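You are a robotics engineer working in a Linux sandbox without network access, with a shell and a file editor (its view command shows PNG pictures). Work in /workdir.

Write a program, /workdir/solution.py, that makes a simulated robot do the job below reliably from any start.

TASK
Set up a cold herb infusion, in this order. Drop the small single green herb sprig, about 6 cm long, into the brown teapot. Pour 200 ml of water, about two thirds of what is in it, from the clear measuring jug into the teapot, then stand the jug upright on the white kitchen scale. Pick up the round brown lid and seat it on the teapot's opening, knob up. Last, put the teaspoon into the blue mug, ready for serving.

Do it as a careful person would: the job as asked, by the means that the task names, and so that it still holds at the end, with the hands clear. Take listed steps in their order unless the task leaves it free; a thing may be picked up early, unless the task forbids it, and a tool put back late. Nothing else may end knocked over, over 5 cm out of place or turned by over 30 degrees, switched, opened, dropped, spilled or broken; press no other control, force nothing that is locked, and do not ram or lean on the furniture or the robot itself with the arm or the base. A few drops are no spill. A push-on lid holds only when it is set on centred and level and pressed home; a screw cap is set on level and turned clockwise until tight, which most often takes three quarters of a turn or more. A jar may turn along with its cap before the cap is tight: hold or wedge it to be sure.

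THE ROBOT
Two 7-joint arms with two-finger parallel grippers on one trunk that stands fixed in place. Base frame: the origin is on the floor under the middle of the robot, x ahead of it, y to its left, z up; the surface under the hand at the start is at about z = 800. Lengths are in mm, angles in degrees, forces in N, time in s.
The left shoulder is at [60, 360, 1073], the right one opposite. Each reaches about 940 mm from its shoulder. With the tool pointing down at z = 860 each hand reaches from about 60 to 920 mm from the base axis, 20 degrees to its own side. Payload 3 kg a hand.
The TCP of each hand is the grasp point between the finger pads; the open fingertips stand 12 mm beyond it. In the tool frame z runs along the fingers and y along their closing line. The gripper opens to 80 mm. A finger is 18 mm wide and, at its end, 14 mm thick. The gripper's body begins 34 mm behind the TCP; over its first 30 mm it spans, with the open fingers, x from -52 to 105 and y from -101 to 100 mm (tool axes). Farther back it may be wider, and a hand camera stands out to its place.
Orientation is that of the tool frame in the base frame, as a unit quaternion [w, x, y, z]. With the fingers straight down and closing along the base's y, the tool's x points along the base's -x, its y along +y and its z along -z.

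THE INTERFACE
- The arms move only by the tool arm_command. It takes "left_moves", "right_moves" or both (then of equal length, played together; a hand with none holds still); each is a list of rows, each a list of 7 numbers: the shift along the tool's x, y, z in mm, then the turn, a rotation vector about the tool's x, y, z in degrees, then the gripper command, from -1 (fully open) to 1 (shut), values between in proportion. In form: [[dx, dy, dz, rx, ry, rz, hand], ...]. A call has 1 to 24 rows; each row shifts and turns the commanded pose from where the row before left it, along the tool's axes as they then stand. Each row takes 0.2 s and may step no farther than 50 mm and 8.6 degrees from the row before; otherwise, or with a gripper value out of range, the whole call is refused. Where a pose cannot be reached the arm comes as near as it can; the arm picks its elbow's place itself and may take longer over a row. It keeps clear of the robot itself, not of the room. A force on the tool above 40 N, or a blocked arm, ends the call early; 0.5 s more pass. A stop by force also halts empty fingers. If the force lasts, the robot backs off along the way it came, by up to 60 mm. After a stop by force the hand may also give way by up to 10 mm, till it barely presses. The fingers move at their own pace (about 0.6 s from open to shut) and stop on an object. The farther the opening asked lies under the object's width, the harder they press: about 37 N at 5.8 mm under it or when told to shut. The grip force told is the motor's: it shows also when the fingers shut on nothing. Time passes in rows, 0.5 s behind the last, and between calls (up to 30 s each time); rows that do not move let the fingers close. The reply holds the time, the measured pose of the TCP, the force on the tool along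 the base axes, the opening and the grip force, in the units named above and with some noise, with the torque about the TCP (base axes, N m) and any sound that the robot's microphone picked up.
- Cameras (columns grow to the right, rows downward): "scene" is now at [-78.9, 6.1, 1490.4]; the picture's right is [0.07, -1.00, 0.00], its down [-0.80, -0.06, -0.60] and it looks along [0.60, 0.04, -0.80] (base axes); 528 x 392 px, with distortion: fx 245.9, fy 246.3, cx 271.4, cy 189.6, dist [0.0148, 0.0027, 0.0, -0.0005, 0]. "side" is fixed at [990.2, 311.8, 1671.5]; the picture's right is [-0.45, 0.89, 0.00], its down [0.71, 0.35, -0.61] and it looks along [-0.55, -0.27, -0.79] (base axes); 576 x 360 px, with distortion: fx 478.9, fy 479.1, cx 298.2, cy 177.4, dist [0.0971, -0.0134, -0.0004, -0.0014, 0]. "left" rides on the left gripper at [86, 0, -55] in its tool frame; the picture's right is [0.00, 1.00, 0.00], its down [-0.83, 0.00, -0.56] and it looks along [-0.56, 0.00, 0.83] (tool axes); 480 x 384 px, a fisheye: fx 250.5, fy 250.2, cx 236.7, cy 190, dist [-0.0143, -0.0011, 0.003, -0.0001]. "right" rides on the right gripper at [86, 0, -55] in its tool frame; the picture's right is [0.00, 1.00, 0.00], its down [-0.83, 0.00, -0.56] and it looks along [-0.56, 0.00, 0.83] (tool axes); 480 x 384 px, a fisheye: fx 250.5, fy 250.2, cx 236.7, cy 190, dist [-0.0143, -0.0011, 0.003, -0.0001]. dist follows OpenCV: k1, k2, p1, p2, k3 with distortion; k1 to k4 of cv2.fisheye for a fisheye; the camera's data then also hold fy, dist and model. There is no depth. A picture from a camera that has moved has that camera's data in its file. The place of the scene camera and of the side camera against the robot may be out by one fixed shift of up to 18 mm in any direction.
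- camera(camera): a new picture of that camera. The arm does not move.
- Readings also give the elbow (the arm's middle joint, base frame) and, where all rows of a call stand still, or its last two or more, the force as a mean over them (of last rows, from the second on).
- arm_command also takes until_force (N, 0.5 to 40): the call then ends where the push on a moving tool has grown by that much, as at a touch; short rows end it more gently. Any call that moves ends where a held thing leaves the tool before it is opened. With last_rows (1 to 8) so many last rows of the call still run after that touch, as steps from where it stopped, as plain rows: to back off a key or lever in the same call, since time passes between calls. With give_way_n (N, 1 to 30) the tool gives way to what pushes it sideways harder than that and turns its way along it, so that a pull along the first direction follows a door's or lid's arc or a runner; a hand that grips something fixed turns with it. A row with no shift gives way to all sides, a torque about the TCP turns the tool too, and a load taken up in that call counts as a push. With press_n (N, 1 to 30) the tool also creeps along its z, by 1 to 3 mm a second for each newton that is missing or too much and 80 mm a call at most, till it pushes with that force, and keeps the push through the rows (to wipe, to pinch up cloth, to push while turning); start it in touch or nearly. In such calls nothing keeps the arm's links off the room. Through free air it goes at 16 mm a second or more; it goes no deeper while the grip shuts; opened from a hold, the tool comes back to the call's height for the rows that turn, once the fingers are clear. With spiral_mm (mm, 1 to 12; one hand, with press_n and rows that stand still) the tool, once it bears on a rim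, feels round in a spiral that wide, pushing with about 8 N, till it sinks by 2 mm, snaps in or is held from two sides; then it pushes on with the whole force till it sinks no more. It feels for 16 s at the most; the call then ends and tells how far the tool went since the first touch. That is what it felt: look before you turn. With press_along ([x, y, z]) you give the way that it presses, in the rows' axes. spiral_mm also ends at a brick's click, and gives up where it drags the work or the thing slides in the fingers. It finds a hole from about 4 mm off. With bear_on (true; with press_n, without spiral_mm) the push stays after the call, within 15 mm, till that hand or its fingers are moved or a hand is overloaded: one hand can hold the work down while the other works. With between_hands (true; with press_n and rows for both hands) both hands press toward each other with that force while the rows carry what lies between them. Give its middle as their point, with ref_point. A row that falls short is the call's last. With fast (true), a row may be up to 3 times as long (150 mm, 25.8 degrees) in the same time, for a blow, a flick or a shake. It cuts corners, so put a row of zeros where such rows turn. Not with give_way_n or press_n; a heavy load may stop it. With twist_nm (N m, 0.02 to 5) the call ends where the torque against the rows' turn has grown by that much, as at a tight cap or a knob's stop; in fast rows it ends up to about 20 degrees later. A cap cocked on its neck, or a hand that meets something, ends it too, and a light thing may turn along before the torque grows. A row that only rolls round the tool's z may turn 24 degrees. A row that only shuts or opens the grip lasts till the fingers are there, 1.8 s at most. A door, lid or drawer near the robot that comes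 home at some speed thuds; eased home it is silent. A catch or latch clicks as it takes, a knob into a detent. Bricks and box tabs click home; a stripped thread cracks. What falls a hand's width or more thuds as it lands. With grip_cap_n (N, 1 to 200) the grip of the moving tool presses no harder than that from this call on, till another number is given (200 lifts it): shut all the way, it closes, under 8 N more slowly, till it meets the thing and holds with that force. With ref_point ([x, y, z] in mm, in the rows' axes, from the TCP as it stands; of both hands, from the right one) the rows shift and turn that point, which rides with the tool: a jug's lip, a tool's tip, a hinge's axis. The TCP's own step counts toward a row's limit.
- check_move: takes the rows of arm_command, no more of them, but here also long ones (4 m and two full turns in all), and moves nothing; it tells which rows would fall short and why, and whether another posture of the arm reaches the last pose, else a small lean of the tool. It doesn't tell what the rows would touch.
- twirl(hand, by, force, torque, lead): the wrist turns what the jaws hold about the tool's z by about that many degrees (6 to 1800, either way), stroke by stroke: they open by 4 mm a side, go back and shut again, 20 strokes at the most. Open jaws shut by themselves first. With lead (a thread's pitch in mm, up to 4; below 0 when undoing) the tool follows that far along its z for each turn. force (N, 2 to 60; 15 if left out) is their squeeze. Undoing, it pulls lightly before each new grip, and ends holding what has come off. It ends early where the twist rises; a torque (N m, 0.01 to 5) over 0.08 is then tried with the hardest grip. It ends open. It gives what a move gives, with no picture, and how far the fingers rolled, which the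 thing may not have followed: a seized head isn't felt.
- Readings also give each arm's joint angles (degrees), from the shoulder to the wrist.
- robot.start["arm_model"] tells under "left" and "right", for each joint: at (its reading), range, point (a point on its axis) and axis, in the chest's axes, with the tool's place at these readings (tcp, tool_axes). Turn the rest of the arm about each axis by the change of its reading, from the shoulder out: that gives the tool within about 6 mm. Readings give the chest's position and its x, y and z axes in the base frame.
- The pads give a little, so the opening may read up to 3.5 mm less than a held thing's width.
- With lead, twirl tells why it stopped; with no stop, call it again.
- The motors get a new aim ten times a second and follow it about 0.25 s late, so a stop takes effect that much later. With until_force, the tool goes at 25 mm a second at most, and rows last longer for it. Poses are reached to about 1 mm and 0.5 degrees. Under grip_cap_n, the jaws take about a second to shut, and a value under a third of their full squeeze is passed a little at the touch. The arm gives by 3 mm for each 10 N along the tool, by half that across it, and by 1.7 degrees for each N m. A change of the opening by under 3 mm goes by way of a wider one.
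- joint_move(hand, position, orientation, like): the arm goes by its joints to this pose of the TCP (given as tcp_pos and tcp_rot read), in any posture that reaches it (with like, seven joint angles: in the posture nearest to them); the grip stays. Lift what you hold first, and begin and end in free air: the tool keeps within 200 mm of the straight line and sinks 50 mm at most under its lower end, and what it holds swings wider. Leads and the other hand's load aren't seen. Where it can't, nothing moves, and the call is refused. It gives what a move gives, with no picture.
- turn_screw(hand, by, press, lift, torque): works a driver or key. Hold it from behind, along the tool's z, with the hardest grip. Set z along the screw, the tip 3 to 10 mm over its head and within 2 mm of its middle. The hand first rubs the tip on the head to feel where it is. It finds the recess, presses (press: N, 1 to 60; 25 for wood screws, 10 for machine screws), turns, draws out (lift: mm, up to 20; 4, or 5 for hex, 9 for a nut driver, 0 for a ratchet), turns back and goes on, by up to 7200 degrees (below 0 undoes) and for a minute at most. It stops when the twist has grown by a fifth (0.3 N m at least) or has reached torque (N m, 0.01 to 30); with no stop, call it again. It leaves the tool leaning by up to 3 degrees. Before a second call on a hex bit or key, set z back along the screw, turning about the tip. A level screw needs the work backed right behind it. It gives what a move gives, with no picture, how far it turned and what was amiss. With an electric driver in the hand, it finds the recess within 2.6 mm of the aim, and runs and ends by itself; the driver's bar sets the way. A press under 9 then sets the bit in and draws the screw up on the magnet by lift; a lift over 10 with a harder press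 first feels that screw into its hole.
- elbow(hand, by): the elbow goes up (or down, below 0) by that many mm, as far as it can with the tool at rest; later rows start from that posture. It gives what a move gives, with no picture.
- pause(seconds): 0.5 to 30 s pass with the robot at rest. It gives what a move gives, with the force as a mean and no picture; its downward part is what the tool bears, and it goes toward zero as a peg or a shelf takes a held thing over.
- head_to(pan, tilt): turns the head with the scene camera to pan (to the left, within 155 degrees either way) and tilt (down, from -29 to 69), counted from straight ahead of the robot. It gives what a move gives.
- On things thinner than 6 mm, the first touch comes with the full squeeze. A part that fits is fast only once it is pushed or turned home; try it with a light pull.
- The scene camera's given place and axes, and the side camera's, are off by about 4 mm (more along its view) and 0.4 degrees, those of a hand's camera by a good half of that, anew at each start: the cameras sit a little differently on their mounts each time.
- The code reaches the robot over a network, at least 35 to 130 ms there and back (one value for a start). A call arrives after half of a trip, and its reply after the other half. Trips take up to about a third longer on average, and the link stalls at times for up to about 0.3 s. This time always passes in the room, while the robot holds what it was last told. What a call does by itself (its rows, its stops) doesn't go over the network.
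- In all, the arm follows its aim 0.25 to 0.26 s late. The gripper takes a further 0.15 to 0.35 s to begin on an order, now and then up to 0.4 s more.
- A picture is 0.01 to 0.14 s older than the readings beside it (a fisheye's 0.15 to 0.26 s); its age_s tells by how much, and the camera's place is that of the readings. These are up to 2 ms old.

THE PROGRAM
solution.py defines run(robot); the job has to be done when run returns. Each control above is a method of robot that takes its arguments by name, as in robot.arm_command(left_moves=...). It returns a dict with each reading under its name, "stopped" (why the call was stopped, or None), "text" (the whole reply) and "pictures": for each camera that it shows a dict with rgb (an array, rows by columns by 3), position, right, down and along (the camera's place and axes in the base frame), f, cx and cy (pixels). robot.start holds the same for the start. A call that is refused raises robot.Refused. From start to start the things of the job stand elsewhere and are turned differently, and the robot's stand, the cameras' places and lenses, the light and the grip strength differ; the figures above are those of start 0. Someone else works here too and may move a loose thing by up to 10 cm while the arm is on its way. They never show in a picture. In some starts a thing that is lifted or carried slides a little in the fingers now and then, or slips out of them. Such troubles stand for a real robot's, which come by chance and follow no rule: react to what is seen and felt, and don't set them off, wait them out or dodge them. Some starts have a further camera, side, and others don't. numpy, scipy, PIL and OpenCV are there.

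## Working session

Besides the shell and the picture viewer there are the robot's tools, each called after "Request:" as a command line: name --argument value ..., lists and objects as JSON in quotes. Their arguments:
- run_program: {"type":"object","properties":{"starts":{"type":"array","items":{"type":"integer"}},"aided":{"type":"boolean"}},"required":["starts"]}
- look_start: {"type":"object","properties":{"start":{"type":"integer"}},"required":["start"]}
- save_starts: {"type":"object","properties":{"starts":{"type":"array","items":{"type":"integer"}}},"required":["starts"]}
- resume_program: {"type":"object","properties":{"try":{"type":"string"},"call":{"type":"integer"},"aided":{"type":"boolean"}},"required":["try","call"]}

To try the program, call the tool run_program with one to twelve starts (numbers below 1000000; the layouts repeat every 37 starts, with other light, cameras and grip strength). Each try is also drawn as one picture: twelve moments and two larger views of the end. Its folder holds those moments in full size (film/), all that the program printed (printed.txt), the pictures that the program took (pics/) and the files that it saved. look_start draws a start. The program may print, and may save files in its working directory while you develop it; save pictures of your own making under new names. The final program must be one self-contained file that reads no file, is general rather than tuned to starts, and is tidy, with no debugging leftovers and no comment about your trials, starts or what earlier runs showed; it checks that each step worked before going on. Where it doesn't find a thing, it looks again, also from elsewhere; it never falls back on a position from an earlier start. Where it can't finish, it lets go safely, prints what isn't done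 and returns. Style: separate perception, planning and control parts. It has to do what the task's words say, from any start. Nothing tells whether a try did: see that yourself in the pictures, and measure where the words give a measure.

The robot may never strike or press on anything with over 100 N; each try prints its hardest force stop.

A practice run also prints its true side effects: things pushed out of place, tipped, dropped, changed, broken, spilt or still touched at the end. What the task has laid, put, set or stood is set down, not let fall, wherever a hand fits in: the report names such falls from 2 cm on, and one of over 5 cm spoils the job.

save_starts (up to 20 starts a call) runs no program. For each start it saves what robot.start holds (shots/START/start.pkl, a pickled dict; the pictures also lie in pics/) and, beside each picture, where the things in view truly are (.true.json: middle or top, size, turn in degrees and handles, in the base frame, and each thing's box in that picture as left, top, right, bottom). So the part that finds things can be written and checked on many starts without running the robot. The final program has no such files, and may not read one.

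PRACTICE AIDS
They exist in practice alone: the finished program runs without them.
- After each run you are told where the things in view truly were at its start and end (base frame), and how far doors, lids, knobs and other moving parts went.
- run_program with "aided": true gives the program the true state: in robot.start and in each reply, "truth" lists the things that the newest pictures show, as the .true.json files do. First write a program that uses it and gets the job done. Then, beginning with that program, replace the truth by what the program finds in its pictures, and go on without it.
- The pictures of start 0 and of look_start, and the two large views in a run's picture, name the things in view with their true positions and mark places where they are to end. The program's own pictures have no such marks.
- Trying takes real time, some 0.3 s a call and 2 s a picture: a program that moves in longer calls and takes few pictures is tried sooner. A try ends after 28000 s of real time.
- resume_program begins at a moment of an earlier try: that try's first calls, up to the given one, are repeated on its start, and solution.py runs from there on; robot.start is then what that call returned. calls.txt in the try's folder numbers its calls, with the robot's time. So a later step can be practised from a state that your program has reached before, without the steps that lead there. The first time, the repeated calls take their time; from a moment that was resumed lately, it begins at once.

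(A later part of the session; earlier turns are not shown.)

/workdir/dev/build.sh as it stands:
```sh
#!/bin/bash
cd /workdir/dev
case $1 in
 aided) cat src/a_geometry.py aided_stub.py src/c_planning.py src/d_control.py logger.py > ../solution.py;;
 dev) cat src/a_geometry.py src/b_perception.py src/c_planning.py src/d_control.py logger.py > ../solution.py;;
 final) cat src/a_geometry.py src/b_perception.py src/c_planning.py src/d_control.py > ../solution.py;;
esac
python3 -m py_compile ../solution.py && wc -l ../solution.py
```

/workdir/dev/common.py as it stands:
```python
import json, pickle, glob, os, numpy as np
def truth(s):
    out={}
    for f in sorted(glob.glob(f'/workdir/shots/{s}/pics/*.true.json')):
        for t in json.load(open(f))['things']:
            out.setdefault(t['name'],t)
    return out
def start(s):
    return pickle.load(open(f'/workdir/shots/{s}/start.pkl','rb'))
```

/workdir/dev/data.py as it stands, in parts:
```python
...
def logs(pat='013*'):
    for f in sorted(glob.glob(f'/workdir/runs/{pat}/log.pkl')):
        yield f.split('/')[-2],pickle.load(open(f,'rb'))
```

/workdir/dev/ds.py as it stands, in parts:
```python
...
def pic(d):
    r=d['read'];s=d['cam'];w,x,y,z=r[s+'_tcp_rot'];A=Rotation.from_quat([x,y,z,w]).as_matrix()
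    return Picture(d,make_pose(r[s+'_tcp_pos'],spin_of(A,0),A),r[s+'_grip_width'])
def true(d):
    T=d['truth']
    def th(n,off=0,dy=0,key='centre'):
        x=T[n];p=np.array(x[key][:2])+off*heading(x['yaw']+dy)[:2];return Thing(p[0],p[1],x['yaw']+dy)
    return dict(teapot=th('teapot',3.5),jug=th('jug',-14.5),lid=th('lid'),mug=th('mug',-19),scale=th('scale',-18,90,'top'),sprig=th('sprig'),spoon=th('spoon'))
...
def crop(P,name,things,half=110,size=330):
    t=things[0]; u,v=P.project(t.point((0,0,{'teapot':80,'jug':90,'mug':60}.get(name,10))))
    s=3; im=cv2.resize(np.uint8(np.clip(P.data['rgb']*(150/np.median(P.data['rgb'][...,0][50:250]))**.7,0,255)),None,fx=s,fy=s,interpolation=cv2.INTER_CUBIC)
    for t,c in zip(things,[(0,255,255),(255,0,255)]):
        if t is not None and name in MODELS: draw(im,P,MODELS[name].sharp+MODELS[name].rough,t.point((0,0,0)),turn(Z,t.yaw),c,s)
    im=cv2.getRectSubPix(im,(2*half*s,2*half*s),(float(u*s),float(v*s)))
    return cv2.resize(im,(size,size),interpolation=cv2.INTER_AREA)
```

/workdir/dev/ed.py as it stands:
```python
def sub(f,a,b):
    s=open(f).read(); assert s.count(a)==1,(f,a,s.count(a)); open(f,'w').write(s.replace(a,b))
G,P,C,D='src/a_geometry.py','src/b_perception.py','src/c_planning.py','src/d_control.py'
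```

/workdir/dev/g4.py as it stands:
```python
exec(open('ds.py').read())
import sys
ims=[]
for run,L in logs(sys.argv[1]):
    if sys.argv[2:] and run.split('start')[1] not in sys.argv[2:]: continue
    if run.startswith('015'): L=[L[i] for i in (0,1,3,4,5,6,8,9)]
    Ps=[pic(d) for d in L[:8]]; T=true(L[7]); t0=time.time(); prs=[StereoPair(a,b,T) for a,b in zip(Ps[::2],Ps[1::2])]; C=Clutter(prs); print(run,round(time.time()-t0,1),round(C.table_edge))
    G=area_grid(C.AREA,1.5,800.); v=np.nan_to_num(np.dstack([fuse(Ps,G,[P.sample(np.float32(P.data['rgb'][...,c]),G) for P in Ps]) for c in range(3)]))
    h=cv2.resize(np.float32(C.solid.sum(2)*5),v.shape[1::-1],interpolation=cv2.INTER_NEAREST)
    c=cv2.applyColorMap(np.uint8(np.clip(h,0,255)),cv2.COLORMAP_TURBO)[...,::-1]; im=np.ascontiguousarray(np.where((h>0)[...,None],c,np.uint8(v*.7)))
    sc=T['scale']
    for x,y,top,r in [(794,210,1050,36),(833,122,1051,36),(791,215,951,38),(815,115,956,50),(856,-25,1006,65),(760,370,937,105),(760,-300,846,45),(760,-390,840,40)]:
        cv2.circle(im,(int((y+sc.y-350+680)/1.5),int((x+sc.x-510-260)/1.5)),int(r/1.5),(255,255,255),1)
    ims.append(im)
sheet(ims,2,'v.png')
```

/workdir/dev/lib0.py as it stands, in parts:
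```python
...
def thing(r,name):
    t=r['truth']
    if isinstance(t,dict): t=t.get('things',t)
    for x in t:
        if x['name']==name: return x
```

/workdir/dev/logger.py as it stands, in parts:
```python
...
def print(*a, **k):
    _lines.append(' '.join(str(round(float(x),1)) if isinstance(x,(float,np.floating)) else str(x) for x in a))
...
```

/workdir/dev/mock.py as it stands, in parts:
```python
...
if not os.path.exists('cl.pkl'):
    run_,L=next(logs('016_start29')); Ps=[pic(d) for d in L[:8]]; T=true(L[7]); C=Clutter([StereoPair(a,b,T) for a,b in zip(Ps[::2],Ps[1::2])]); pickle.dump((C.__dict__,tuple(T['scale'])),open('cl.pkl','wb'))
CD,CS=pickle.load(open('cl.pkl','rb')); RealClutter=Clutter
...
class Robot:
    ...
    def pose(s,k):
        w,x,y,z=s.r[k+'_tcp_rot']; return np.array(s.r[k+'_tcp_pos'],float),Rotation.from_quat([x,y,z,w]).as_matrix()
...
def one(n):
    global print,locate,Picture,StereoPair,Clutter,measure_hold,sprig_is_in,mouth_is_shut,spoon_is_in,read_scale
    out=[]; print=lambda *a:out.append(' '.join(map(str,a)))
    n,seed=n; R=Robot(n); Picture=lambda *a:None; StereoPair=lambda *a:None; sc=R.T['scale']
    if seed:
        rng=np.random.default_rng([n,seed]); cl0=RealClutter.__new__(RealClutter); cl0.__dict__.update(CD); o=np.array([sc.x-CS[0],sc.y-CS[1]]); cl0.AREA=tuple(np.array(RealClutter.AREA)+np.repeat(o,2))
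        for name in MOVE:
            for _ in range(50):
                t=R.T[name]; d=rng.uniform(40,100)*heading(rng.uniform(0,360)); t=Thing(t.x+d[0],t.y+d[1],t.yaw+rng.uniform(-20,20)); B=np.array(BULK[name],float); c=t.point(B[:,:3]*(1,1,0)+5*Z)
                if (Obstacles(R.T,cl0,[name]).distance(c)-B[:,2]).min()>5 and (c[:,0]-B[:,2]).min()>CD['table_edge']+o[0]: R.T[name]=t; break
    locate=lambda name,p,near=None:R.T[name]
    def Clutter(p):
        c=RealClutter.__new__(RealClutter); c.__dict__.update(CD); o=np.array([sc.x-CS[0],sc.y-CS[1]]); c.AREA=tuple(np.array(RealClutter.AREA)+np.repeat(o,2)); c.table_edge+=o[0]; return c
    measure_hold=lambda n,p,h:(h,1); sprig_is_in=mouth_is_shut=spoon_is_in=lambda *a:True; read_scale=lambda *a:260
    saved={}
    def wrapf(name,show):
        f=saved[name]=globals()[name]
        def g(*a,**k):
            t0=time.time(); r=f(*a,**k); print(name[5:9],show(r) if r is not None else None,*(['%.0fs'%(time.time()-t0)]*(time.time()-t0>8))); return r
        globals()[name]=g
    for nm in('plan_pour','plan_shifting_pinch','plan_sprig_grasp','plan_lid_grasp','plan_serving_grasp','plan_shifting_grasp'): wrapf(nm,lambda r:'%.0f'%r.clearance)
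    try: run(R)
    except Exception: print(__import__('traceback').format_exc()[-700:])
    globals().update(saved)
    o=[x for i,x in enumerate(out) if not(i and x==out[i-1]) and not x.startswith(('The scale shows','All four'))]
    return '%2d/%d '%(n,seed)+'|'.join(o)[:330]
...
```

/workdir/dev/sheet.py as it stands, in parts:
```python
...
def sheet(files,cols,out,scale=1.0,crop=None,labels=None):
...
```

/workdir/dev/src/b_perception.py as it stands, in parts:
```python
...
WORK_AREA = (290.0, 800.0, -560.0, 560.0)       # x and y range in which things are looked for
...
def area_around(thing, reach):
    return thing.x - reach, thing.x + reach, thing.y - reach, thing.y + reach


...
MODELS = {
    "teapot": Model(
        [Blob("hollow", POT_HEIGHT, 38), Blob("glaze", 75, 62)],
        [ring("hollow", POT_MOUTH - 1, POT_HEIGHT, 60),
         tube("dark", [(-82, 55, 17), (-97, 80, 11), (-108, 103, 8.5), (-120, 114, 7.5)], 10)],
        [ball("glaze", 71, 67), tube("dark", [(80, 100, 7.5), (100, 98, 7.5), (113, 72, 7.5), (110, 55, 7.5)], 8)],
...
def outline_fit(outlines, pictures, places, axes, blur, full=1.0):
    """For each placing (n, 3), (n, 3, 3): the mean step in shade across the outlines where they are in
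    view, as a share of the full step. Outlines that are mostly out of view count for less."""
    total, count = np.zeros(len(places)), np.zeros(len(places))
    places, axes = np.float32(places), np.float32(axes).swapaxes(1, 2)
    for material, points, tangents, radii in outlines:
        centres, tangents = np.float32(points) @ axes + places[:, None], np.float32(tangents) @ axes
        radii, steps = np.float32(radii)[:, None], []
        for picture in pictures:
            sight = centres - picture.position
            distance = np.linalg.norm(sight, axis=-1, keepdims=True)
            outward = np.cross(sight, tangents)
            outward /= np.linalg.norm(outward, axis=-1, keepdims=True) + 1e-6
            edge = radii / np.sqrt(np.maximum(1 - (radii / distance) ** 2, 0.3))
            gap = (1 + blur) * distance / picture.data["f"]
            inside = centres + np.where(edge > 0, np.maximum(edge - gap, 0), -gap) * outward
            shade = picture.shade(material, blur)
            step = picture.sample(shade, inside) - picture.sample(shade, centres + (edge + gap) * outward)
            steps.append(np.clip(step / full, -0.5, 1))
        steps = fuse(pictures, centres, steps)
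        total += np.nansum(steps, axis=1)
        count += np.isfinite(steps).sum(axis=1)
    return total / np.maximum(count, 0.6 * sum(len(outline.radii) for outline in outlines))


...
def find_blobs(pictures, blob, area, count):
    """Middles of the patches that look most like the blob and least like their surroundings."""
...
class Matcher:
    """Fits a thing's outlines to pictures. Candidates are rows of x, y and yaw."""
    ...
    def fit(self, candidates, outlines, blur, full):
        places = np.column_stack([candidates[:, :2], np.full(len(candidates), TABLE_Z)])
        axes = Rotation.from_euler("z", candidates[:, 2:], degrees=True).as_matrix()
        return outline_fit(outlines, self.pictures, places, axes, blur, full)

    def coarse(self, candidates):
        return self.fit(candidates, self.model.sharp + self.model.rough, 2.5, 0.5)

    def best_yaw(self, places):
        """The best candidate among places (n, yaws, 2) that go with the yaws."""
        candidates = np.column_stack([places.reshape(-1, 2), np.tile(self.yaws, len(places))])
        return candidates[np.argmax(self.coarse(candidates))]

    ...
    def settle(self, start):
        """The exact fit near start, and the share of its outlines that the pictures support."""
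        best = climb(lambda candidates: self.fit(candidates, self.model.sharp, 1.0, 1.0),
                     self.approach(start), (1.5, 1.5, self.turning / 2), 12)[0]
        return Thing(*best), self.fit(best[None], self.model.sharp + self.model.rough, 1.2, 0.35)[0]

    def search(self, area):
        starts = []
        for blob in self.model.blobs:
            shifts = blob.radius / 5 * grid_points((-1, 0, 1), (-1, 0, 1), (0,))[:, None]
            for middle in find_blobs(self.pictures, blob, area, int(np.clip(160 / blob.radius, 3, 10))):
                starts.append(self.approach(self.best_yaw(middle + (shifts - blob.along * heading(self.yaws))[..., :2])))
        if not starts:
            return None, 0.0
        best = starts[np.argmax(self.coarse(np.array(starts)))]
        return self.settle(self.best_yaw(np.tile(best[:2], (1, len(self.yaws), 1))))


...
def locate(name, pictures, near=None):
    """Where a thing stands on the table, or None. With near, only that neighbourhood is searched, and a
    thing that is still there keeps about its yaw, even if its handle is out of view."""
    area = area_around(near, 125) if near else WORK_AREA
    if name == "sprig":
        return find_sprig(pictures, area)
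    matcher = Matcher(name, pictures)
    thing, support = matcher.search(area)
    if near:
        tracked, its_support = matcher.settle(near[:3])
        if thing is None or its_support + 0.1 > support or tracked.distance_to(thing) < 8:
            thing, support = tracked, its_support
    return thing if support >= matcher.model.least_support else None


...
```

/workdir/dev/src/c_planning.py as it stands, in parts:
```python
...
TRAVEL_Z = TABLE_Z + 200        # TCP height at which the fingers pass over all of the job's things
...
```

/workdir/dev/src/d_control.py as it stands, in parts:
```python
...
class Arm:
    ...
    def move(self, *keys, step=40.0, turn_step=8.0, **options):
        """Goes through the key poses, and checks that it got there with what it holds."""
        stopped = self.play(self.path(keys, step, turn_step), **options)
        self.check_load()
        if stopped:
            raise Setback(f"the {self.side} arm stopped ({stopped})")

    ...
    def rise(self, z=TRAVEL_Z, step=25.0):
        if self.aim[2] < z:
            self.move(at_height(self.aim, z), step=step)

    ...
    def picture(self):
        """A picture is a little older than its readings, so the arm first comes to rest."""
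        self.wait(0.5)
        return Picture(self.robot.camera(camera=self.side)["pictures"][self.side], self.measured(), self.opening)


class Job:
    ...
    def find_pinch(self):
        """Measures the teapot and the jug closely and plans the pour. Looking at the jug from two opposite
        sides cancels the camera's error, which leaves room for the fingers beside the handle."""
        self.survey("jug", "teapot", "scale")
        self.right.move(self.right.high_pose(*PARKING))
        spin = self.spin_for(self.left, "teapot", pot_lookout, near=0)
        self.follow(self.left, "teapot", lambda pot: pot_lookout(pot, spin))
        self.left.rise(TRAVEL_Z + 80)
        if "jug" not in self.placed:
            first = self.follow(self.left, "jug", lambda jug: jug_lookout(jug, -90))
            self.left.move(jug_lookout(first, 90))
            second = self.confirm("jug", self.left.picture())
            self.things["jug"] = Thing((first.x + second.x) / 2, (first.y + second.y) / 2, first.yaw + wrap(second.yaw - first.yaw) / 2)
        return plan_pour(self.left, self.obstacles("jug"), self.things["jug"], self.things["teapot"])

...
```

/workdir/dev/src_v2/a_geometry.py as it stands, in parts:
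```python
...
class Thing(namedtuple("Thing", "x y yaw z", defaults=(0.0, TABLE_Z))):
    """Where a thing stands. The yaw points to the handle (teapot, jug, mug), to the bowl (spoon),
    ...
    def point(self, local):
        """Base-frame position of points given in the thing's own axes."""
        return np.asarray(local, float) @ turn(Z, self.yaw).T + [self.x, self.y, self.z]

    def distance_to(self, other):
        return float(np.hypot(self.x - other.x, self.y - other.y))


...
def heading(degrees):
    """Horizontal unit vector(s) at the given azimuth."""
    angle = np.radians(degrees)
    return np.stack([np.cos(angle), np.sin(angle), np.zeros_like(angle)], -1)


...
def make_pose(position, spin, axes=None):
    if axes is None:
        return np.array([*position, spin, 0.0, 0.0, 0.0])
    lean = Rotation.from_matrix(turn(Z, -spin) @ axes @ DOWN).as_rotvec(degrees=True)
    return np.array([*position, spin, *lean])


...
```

```bash
cd /workdir/dev; rm cl.pkl; sed -i 's/C=Clutter(\[StereoPair(a,b,T) for a,b in zip(Ps\[::2\],Ps\[1::2\])\])/C=Clutter(Ps,T); C.bare=np.full_like(C.bare,100)/; s/def Clutter(p):/def Clutter(p,t):/; s/measure_hold=lambda n,p,h:(h,1);/measure_hold=lambda n,p,h:(h,1); globals()["jug_slide"]=lambda *a:0;/' mock.py; sed -i 's/prs=\[StereoPair(a,b,T) for a,b in zip(Ps\[::2\],Ps\[1::2\])\]; C=Clutter(prs)/C=Clutter(Ps,T)/' g4.py; time python3 mock.py 0 | cut -c1-120
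```

```text
 0/0 spri 30|Traceback (most recent call last):
  File "/workdir/dev/mock.py", line 62, in one
    try: run(R)
         ~~~^^^
  File "<string>", line 533, in run
  File "<string>", line 518, in accomplish
  File "<string>", line 508, in guarded
  File "<string>", line 320, in drop_sprig
  File "<string>", line 280, in pick
  File "<
 1/0 spri 22|Traceback (most recent call last):
  File "/workdir/dev/mock.py", line 62, in one
    try: run(R)
         ~~~^^^
  File "<string>", line 533, in run
  File "<string>", line 518, in accomplish
  File "<string>", line 508, in guarded
  File "<string>", line 320, in drop_sprig
  File "<string>", line 280, in pick
  File "<
 2/0 spri 19|Traceback (most recent call last):
  File "/workdir/dev/mock.py", line 62, in one
    try: run(R)
         ~~~^^^
  File "<string>", line 533, in run
  File "<string>", line 518, in accomplish
  File "<string>", line 508, in guarded
  File "<string>", line 320, in drop_sprig
  File "<string>", line 280, in pick
  File "<
 3/0 spri 30|Traceback (most recent call last):
  File "/workdir/dev/mock.py", line 62, in one
    try: run(R)
         ~~~^^^
  File "<string>", line 533, in run
  File "<string>", line 518, in accomplish
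  File "<string>", line 508, in guarded
  File "<string>", line 320, in drop_sprig
  File "<string>", line 280, in pick
  File "<
 4/0 spri 41|Traceback (most recent call last):
  File "/workdir/dev/mock.py", line 62, in one
    try: run(R)
         ~~~^^^
  File "<string>", line 533, in run
  File "<string>", line 518, in accomplish
  File "<string>", line 508, in guarded
  File "<string>", line 320, in drop_sprig
  File "<string>", line 280, in pick
  File "<
 5/0 spri 28|Traceback (most recent call last):
  File "/workdir/dev/mock.py", line 62, in one
    try: run(R)
         ~~~^^^
  File "<string>", line 533, in run
  File "<string>", line 518, in accomplish
  File "<string>", line 508, in guarded
  File "<string>", line 320, in drop_sprig
  File "<string>", line 280, in pick
  File "<
 6/0 spri 28|Traceback (most recent call last):
  File "/workdir/dev/mock.py", line 62, in one
    try: run(R)
         ~~~^^^
  File "<string>", line 533, in run
  File "<string>", line 518, in accomplish
  File "<string>", line 508, in guarded
  File "<string>", line 320, in drop_sprig
  File "<string>", line 280, in pick
  File "<
 7/0 spri 27|Traceback (most recent call last):
  File "/workdir/dev/mock.py", line 62, in one
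    try: run(R)
         ~~~^^^
  File "<string>", line 533, in run
  File "<string>", line 518, in accomplish
  File "<string>", line 508, in guarded
  File "<string>", line 320, in drop_sprig
  File "<string>", line 280, in pick
  File "<
 8/0 spri 27|Traceback (most recent call last):
  File "/workdir/dev/mock.py", line 62, in one
    try: run(R)
         ~~~^^^
  File "<string>", line 533, in run
  File "<string>", line 518, in accomplish
  File "<string>", line 508, in guarded
  File "<string>", line 320, in drop_sprig
  File "<string>", line 280, in pick
  File "<
 9/0 spri 29|Traceback (most recent call last):
  File "/workdir/dev/mock.py", line 62, in one
    try: run(R)
         ~~~^^^
  File "<string>", line 533, in run
  File "<string>", line 518, in accomplish
  File "<string>", line 508, in guarded
  File "<string>", line 320, in drop_sprig
  File "<string>", line 280, in pick
  File "<
10/0 spri 31|Traceback (most recent call last):
  File "/workdir/dev/mock.py", line 62, in one
    try: run(R)
         ~~~^^^
  File "<string>", line 533, in run
  File "<string>", line 518, in accomplish
  File "<string>", line 508, in guarded
  File "<string>", line 320, in drop_sprig
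  File "<string>", line 280, in pick
  File "<
11/0 spri 26|Traceback (most recent call last):
  File "/workdir/dev/mock.py", line 62, in one
    try: run(R)
         ~~~^^^
  File "<string>", line 533, in run
  File "<string>", line 518, in accomplish
  File "<string>", line 508, in guarded
  File "<string>", line 320, in drop_sprig
  File "<string>", line 280, in pick
  File "<
12/0 spri 20|Traceback (most recent call last):
  File "/workdir/dev/mock.py", line 62, in one
    try: run(R)
         ~~~^^^
  File "<string>", line 533, in run
  File "<string>", line 518, in accomplish
  File "<string>", line 508, in guarded
  File "<string>", line 320, in drop_sprig
  File "<string>", line 280, in pick
  File "<
13/0 spri 21|Traceback (most recent call last):
  File "/workdir/dev/mock.py", line 62, in one
    try: run(R)
         ~~~^^^
  File "<string>", line 533, in run
  File "<string>", line 518, in accomplish
  File "<string>", line 508, in guarded
  File "<string>", line 320, in drop_sprig
  File "<string>", line 280, in pick
  File "<
14/0 spri 45|Traceback (most recent call last):
  File "/workdir/dev/mock.py", line 62, in one
    try: run(R)
         ~~~^^^
  File "<string>", line 533, in run
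  File "<string>", line 518, in accomplish
  File "<string>", line 508, in guarded
  File "<string>", line 320, in drop_sprig
  File "<string>", line 280, in pick
  File "<
15/0 spri 24|Traceback (most recent call last):
  File "/workdir/dev/mock.py", line 62, in one
    try: run(R)
         ~~~^^^
  File "<string>", line 533, in run
  File "<string>", line 518, in accomplish
  File "<string>", line 508, in guarded
  File "<string>", line 320, in drop_sprig
  File "<string>", line 280, in pick
  File "<
16/0 spri 7|Traceback (most recent call last):
  File "/workdir/dev/mock.py", line 62, in one
    try: run(R)
         ~~~^^^
  File "<string>", line 533, in run
  File "<string>", line 518, in accomplish
  File "<string>", line 508, in guarded
  File "<string>", line 320, in drop_sprig
  File "<string>", line 280, in pick
  File "<s
17/0 spri 69|Traceback (most recent call last):
  File "/workdir/dev/mock.py", line 62, in one
    try: run(R)
         ~~~^^^
  File "<string>", line 533, in run
  File "<string>", line 518, in accomplish
  File "<string>", line 508, in guarded
  File "<string>", line 320, in drop_sprig
  File "<string>", line 280, in pick
  File "<
18/0 spri 32|Traceback (most recent call last):
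  File "/workdir/dev/mock.py", line 62, in one
    try: run(R)
         ~~~^^^
  File "<string>", line 533, in run
  File "<string>", line 518, in accomplish
  File "<string>", line 508, in guarded
  File "<string>", line 320, in drop_sprig
  File "<string>", line 280, in pick
  File "<
19/0 spri 31|Traceback (most recent call last):
  File "/workdir/dev/mock.py", line 62, in one
    try: run(R)
         ~~~^^^
  File "<string>", line 533, in run
  File "<string>", line 518, in accomplish
  File "<string>", line 508, in guarded
  File "<string>", line 320, in drop_sprig
  File "<string>", line 280, in pick
  File "<
20/0 spri 51|Traceback (most recent call last):
  File "/workdir/dev/mock.py", line 62, in one
    try: run(R)
         ~~~^^^
  File "<string>", line 533, in run
  File "<string>", line 518, in accomplish
  File "<string>", line 508, in guarded
  File "<string>", line 320, in drop_sprig
  File "<string>", line 280, in pick
  File "<
21/0 spri 20|Traceback (most recent call last):
  File "/workdir/dev/mock.py", line 62, in one
    try: run(R)
         ~~~^^^
  File "<string>", line 533, in run
  File "<string>", line 518, in accomplish
  File "<string>", line 508, in guarded
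  File "<string>", line 320, in drop_sprig
  File "<string>", line 280, in pick
  File "<
22/0 spri 46|Traceback (most recent call last):
  File "/workdir/dev/mock.py", line 62, in one
    try: run(R)
         ~~~^^^
  File "<string>", line 533, in run
  File "<string>", line 518, in accomplish
  File "<string>", line 508, in guarded
  File "<string>", line 320, in drop_sprig
  File "<string>", line 280, in pick
  File "<
23/0 spri 26|Traceback (most recent call last):
  File "/workdir/dev/mock.py", line 62, in one
    try: run(R)
         ~~~^^^
  File "<string>", line 533, in run
  File "<string>", line 518, in accomplish
  File "<string>", line 508, in guarded
  File "<string>", line 320, in drop_sprig
  File "<string>", line 280, in pick
  File "<
24/0 spri 39|Traceback (most recent call last):
  File "/workdir/dev/mock.py", line 62, in one
    try: run(R)
         ~~~^^^
  File "<string>", line 533, in run
  File "<string>", line 518, in accomplish
  File "<string>", line 508, in guarded
  File "<string>", line 320, in drop_sprig
  File "<string>", line 280, in pick
  File "<
25/0 spri 22|Traceback (most recent call last):
  File "/workdir/dev/mock.py", line 62, in one
    try: run(R)
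         ~~~^^^
  File "<string>", line 533, in run
  File "<string>", line 518, in accomplish
  File "<string>", line 508, in guarded
  File "<string>", line 320, in drop_sprig
  File "<string>", line 280, in pick
  File "<
26/0 spri 38|Traceback (most recent call last):
  File "/workdir/dev/mock.py", line 62, in one
    try: run(R)
         ~~~^^^
  File "<string>", line 533, in run
  File "<string>", line 518, in accomplish
  File "<string>", line 508, in guarded
  File "<string>", line 320, in drop_sprig
  File "<string>", line 280, in pick
  File "<
27/0 spri 49|Traceback (most recent call last):
  File "/workdir/dev/mock.py", line 62, in one
    try: run(R)
         ~~~^^^
  File "<string>", line 533, in run
  File "<string>", line 518, in accomplish
  File "<string>", line 508, in guarded
  File "<string>", line 320, in drop_sprig
  File "<string>", line 280, in pick
  File "<
28/0 spri 14|Traceback (most recent call last):
  File "/workdir/dev/mock.py", line 62, in one
    try: run(R)
         ~~~^^^
  File "<string>", line 533, in run
  File "<string>", line 518, in accomplish
  File "<string>", line 508, in guarded
  File "<string>", line 320, in drop_sprig
  File "<string>", line 280, in pick
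  File "<
29/0 spri 28|Traceback (most recent call last):
  File "/workdir/dev/mock.py", line 62, in one
    try: run(R)
         ~~~^^^
  File "<string>", line 533, in run
  File "<string>", line 518, in accomplish
  File "<string>", line 508, in guarded
  File "<string>", line 320, in drop_sprig
  File "<string>", line 280, in pick
  File "<
30/0 spri 40|Traceback (most recent call last):
  File "/workdir/dev/mock.py", line 62, in one
    try: run(R)
         ~~~^^^
  File "<string>", line 533, in run
  File "<string>", line 518, in accomplish
  File "<string>", line 508, in guarded
  File "<string>", line 320, in drop_sprig
  File "<string>", line 280, in pick
  File "<
31/0 spri 20|Traceback (most recent call last):
  File "/workdir/dev/mock.py", line 62, in one
    try: run(R)
         ~~~^^^
  File "<string>", line 533, in run
  File "<string>", line 518, in accomplish
  File "<string>", line 508, in guarded
  File "<string>", line 320, in drop_sprig
  File "<string>", line 280, in pick
  File "<
32/0 spri 36|Traceback (most recent call last):
  File "/workdir/dev/mock.py", line 62, in one
    try: run(R)
         ~~~^^^
  File "<string>", line 533, in run
  File "<string>", line 518, in accomplish
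  File "<string>", line 508, in guarded
  File "<string>", line 320, in drop_sprig
  File "<string>", line 280, in pick
  File "<
33/0 spri 51|Traceback (most recent call last):
  File "/workdir/dev/mock.py", line 62, in one
    try: run(R)
         ~~~^^^
  File "<string>", line 533, in run
  File "<string>", line 518, in accomplish
  File "<string>", line 508, in guarded
  File "<string>", line 320, in drop_sprig
  File "<string>", line 280, in pick
  File "<
34/0 spri 22|Traceback (most recent call last):
  File "/workdir/dev/mock.py", line 62, in one
    try: run(R)
         ~~~^^^
  File "<string>", line 533, in run
  File "<string>", line 518, in accomplish
  File "<string>", line 508, in guarded
  File "<string>", line 320, in drop_sprig
  File "<string>", line 280, in pick
  File "<
35/0 spri 32|Traceback (most recent call last):
  File "/workdir/dev/mock.py", line 62, in one
    try: run(R)
         ~~~^^^
  File "<string>", line 533, in run
  File "<string>", line 518, in accomplish
  File "<string>", line 508, in guarded
  File "<string>", line 320, in drop_sprig
  File "<string>", line 280, in pick
  File "<
36/0 spri 30|Traceback (most recent call last):
  File "/workdir/dev/mock.py", line 62, in one
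    try: run(R)
         ~~~^^^
  File "<string>", line 533, in run
  File "<string>", line 518, in accomplish
  File "<string>", line 508, in guarded
  File "<string>", line 320, in drop_sprig
  File "<string>", line 280, in pick
  File "<
real	1m29.527s
user	2m35.008s
sys	0m2.532s
```

```bash
cd /workdir/dev; python3 - <<'E'
exec(open('ds.py').read())
for run,L in logs('018_start17'):
    S=[d for d in L if d['tags'][1]=='survey']
    for k in range(0,len(S),8):
        T=true(S[k+7]); print(k,S[k]['call'],np.round(T['spoon']),Matcher('spoon',[pic(d) for d in S[k:k+8:2]]).search(WORK_AREA))
    Ps=[pic(d) for d in S[8:16:2]]; T=true(S[15]); print(Matcher('spoon',Ps).settle(T['spoon'][:3])); print(find_blobs(Ps,MODELS['spoon'].blobs[0],WORK_AREA,20).round(), T['spoon'].point((46,0,0)))
    sheet([cv2.resize(S[k]['rgb'],None,fx=1.3,fy=1.3) for k in (12,14)],2,'v.png')
E
grep -n -B3 -A3 "spoon is no" ../runs/018_start17/out.txt
```

```text
0 5 [ 450. -170.    0.  800.] (Thing(x=np.float64(447.6), y=np.float64(-169.51562500000006), yaw=np.float64(0.78125), z=800.0), np.float64(0.7491378254360623))
8 56 [ 450. -170.    0.  800.] (Thing(x=np.float64(462.79884336143846), y=np.float64(-449.98781617267883), yaw=np.float64(4.5), z=800.0), np.float64(0.4161865617562499))
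16 111 [ 450. -170.    0.  800.] (Thing(x=np.float64(447.4125), y=np.float64(-169.48125000000005), yaw=np.float64(0.8125), z=800.0), np.float64(0.7736700618708575))
24 181 [ 450. -170.    0.  800.] (Thing(x=np.float64(448.115625), y=np.float64(-169.51562500000006), yaw=np.float64(0.78125), z=800.0), np.float64(0.787005501764792))
32 233 [ 450. -170.    0.  800.] (Thing(x=np.float64(448.6625), y=np.float64(-169.34062500000005), yaw=np.float64(0.625), z=800.0), np.float64(0.7624978522459666))
40 269 [ 450. -170.    0.  800.] (Thing(x=np.float64(447.975), y=np.float64(-169.75000000000006), yaw=np.float64(0.5625), z=800.0), np.float64(0.7922328401494909))
48 314 [ 578. -324.  -62.  800.] (Thing(x=np.float64(575.8), y=np.float64(-322.8440814259159), yaw=np.float64(298.375), z=800.0), np.float64(0.9861089918348525))
(Thing(x=np.float64(447.9375), y=np.float64(-169.53125), yaw=np.float64(0.8125), z=800.0), np.float64(0.7819939586851332))
[[ 495. -169.]
 [ 417. -455.]
 [ 459. -235.]
 [ 365.  469.]
 [ 363.  327.]
 [ 559.  471.]
 [ 507. -557.]
 [ 557. -543.]
 [ 557.  327.]
 [ 501. -439.]
 [ 301.  251.]
 [ 597. -447.]
 [ 499. -489.]
 [ 751. -277.]
 [ 693. -379.]
 [ 301. -255.]
 [ 359. -253.]
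 [ 593. -495.]
 [ 495.  199.]
 [ 689.  489.]] [ 496. -170.  800.]
22-# best_grasp None
23-# best_grasp right [ 497. -169.  816.  181.   -0.  -15.    0.] m1.41 c16
24-# best_grasp right [ 499. -171.  816.  180.    0.  -15.   -0.] m1.47 c16
25:Setback: the spoon is no longer where it was.
26-# best_grasp None
27-# best_grasp right [ 496. -169.  816.  181.    0.  -15.   -0.] m1.41 c16
28-# best_grasp right [ 498. -171.  816.  180.   -0.  -15.   -0.] m1.47 c16
```

```bash
cd /workdir/dev; python3 - <<'E'
exec(open('ed.py').read())
sub(P,'''        best = starts[np.argmax(self.coarse(np.array(starts)))]
        return self.settle(self.best_yaw(np.tile(best[:2], (1, len(self.yaws), 1))))
''','''        best = np.array(starts)[np.argsort(-self.coarse(np.array(starts)))[:3]]
        fits = [self.settle(start) for start in best]
        fits.append(self.settle(self.best_yaw(np.tile(best[0, :2], (1, len(self.yaws), 1)))))
        return max(fits, key=lambda fit: fit[1])
''')
sub('mock.py',"Picture=lambda *a:None;","Picture=lambda d,pose,o:type('P',(),dict(position=pose[:3]));")
sub('mock.py',"format_exc()[-700:]","format_exc()[-100:]")
E
python3 - <<'E'
exec(open('ds.py').read())
for run,L in logs('018_start17'):
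    S=[d for d in L if d['tags'][1]=='survey']
    print(Matcher('spoon',[pic(d) for d in S[8:16:2]]).search(WORK_AREA))
    ims=[]
    for d in L:
        if d['tags'][1].endswith(':spoon'):
            P=pic(d);T=true(d)['spoon']; m=Matcher('spoon',[P]); a=m.search(area_around(T,125)); b=m.settle(T[:3]); print(d['call'],d['tags'][1],np.round(np.array(a[0])-T)[:3],a[1].round(2),np.round(np.array(b[0])-T)[:3],b[1].round(2))
            ims.append(crop(P,'spoon',[T,b[0]],150,450))
    sheet(ims[:4],4,'v.png')
E
python3 mock.py 0 0 1 | cut -c1-200
```

```text
(Thing(x=np.float64(448.05), y=np.float64(-169.48125000000005), yaw=np.float64(1.0625), z=800.0), np.float64(0.7777294295805471))
259 follow:spoon [ 0. -1.  0.] 1.0 [ 0. -1.  0.] 1.0
263 confirm:spoon [-2. -2.  1.] 0.6 [-2. -2.  1.] 0.6
295 follow:spoon [ 0. -1.  0.] 0.99 [ 0. -1.  0.] 0.99
299 confirm:spoon [-3. -2.  0.] 0.61 [-3. -2.  0.] 0.61
340 follow:spoon [ -1.  -1. 360.] 0.99 [-1. -1.  0.] 0.99
344 confirm:spoon [ -1.  -2. 360.] 0.96 [-1. -2.  0.] 0.96
 0/0 spri 30|pour 38|lid_ 25|serv 18
 1/0 spri 22|pour 38|lid_ 54|serv 48
```

View /workdir/dev/v.png

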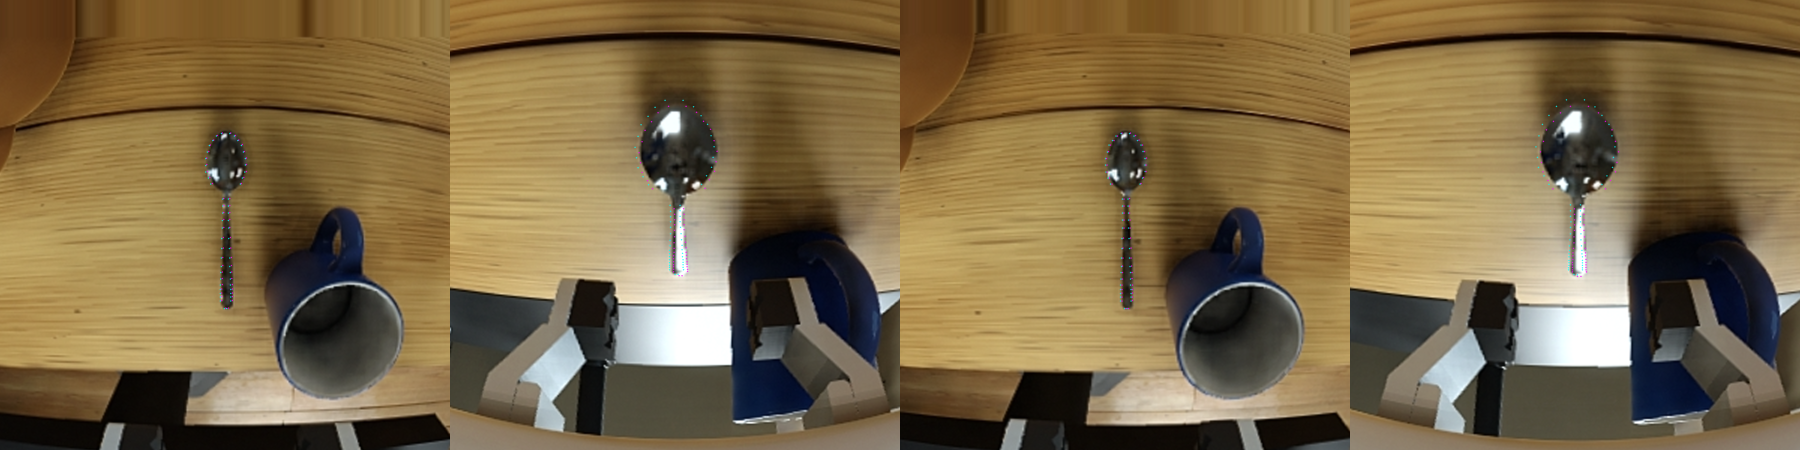

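```bash
cd /workdir/dev; python3 - <<'E'
exec(open('ed.py').read())
sub(P,'''gap = (1 + blur) * distance / picture.data["f"]''','''gap = np.maximum((1 + blur) * distance / picture.data["f"], 1.3)''')
sub(P,'''    return thing if support >= matcher.model.least_support else None''','''    expected = near and thing and thing.distance_to(near) < 12
    return thing if support >= matcher.model.least_support * (0.75 if expected else 1) else None''')
E
cat > f11.py <<'E'
exec(open('ds.py').read())
import sys,collections
E=collections.defaultdict(list); Fa=collections.defaultdict(list)
rng=np.random.default_rng(0)
for run,L in logs(sys.argv[1]):
    for d in L:
        kind,_,n=d['tags'][1].partition(':')
        if kind=='survey' or n not in MODELS or d['tags'][0]!='picture': continue
        P=pic(d);T=true(d)[n]
        if n=='teapot' and d['truth']['lid']['centre'][2]>900 and d['read'][d['cam']+'_grip_force']<5 or n=='scale' and d['read']['left_grip_force']<5: continue
        m=Matcher(n,[P]); t,f=m.settle(T[:3]); E[kind,n].append((t.distance_to(T),f))
        for k in range(3):
            o=rng.uniform(45,100)*heading(rng.uniform(0,360)); st=Thing(T.x+o[0],T.y+o[1],T.yaw); t2,f2=m.settle(st[:3])
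            if t2.distance_to(st)<12: Fa[kind,n].append(f2)
for k in sorted(E): e=np.array(E[k]); print(k,len(e),'err',e[:,0].max().round(1),'fit',np.sort(e[:,1])[:3].round(2),'false',np.round(np.sort(Fa[k])[::-1][:2],2),'thr',MODELS[k[1]].least_support)
E
python3 f11.py '018*'; ./build.sh dev; python3 mock.py 0 | cut -c1-100 | awk '{printf "%s  ", $0} NR%3==0{print ""}'
```

```text
('confirm', 'jug') 30 err 9.5 fit [0.54 0.55 0.55] false [0.28 0.23] thr 0.4
('confirm', 'lid') 6 err 5.7 fit [0.7  0.79 0.79] false [0.17 0.13] thr 0.5
('confirm', 'spoon') 10 err 3.4 fit [0.61 0.61 0.76] false [0.29 0.19] thr 0.6
('confirm', 'teapot') 13 err 11.1 fit [0.36 0.36 0.37] false [0.15 0.14] thr 0.4
('follow', 'jug') 15 err 4.9 fit [0.61 0.62 0.62] false [0.25 0.24] thr 0.4
('follow', 'lid') 6 err 3.5 fit [0.71 0.83 0.83] false [0.09 0.07] thr 0.5
('follow', 'mug') 5 err 2.3 fit [0.51 0.51 0.53] false [0.11 0.07] thr 0.3
('follow', 'scale') 6 err 5.4 fit [0.89 0.9  0.9 ] false [0.16 0.1 ] thr 0.4
('follow', 'spoon') 10 err 3.6 fit [0.97 0.97 0.98] false [0.27 0.2 ] thr 0.6
('follow', 'teapot') 29 err 4.6 fit [0.43 0.43 0.5 ] false [0.16 0.14] thr 0.4
('inspect', 'mug') 5 err 2.8 fit [0.56 0.57 0.58] false [0.05 0.04] thr 0.3
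('inspect', 'teapot') 27 err 4.9 fit [0.42 0.55 0.57] false [0.14 0.11] thr 0.4
1650 ../solution.py
 0/0 spri 30|pour 38|lid_ 25|serv 18   1/0 spri 22|pour 38|lid_ 54|serv 48   2/0 spri 19|pour 38|lid_ 60|serv 12  
 3/0 spri 30|LIMIT -4 ['pour_water', 'find_pinch', 'rise', 'move', 'play']|LIMIT -71 ['pour_water',    4/0 spri 41|pour 38|lid_ 36|serv 62   5/0 spri 28|pour 35|lid_ 22|serv 10  
 6/0 spri 28|pour 38|lid_ 58|serv 16   7/0 spri 27|LIMIT -4 ['pour_water', 'find_pinch', 'rise', 'move', 'play']|LIMIT -79 ['pour_water',    8/0 spri 27|pour 16|lid_ 26|serv 25  
 9/0 spri 29|pour 38|lid_ 30|serv 22  10/0 spri 31|pour 38|lid_ 59|serv 62  11/0 spri 26|pour 38|lid_ 71|serv 72  
12/0 spri 20|LIMIT -4 ['pour_water', 'find_pinch', 'rise', 'move', 'play']|LIMIT -93 ['pour_water',   13/0 spri 21|pour 38|lid_ 59|serv 62  14/0 spri 45|pour 38|lid_ 59|serv 7|shif 23|serv 58  
15/0 spri 24|pour 38|lid_ 28|serv 2|shif 13|serv 62  16/0 spri 7|pour 38|lid_ 29|serv 10  17/0 spri 69|pour 24|lid_ 32|serv None|shif 17|serv 44  
18/0 spri 32|pour 38|lid_ 58|serv 45  19/0 spri 31|pour 32|lid_ 24|serv 2|shif 16|serv 26  20/0 spri 51|pour 38|lid_ 34|serv 43  
21/0 spri 20|pour 38|lid_ 59|serv 22  22/0 spri 46|pour 28|lid_ 33|serv 35  23/0 spri 26|pour 38|lid_ 56|serv 21  
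24/0 spri 39|pour 16|lid_ 55|serv 2|shif 12|serv 59  25/0 spri 22|pour 38|lid_ 44|serv 12  26/0 spri 38|pour 21|lid_ 58|serv 3|shif 43|serv 20  
27/0 spri 49|pour 35|lid_ 52|serv 6|shif 19|serv 22  28/0 spri 14|pour 38|lid_ 57|serv None|shif 14|serv 31  29/0 spri 28|pour 8|shif 81|pour 38|lid_ 34|serv 12  
30/0 spri 40|pour 25|lid_ 65|serv 59  31/0 spri 20|LIMIT -4 ['pour_water', 'find_pinch', 'rise', 'move', 'play']|LIMIT -67 ['pour_water',   32/0 spri 36|pour 38|lid_ 35|serv None|shif 18|serv 41  
33/0 spri 51|pour 38|lid_ 19|serv 52  34/0 spri 22|LIMIT -5 ['pour_water', 'find_pinch', 'rise', 'move', 'play']|LIMIT -67 ['pour_water',   35/0 spri 32|LIMIT -4 ['pour_water', 'find_pinch', 'rise', 'move', 'play']|LIMIT -81 ['pour_water',   
36/0 spri 30|pour 38|lid_ 24|serv None|shif 38|serv 39  
```

```bash
cd /workdir/dev; python3 - <<'E'
exec(open('ed.py').read())
sub(D,'''        self.left.rise(TRAVEL_Z + 80)
''','''        self.left.move(make_pose((*self.things["jug"][:2], TRAVEL_Z + 80), spin))
''')
E
./build.sh dev; python3 mock.py 0 3 7 12 31 34 35 | cut -c1-100
```

```text
1650 ../solution.py
 3/0 spri 30|pour 12|shif 82|pour 38|lid_ 26|serv 13
 7/0 spri 27|pour 38|lid_ 58|serv 15
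12/0 spri 20|pour 38|lid_ 35|serv 48|LIMIT -1 ['serve_spoon', 'take_spoon', 'rise', 'move', 'play']
31/0 spri 20|pour 38|lid_ 31|serv 27
34/0 spri 22|pour 18|lid_ 58|serv 62
35/0 spri 32|pour 37|lid_ 54|serv None|shif 13|serv 25
```

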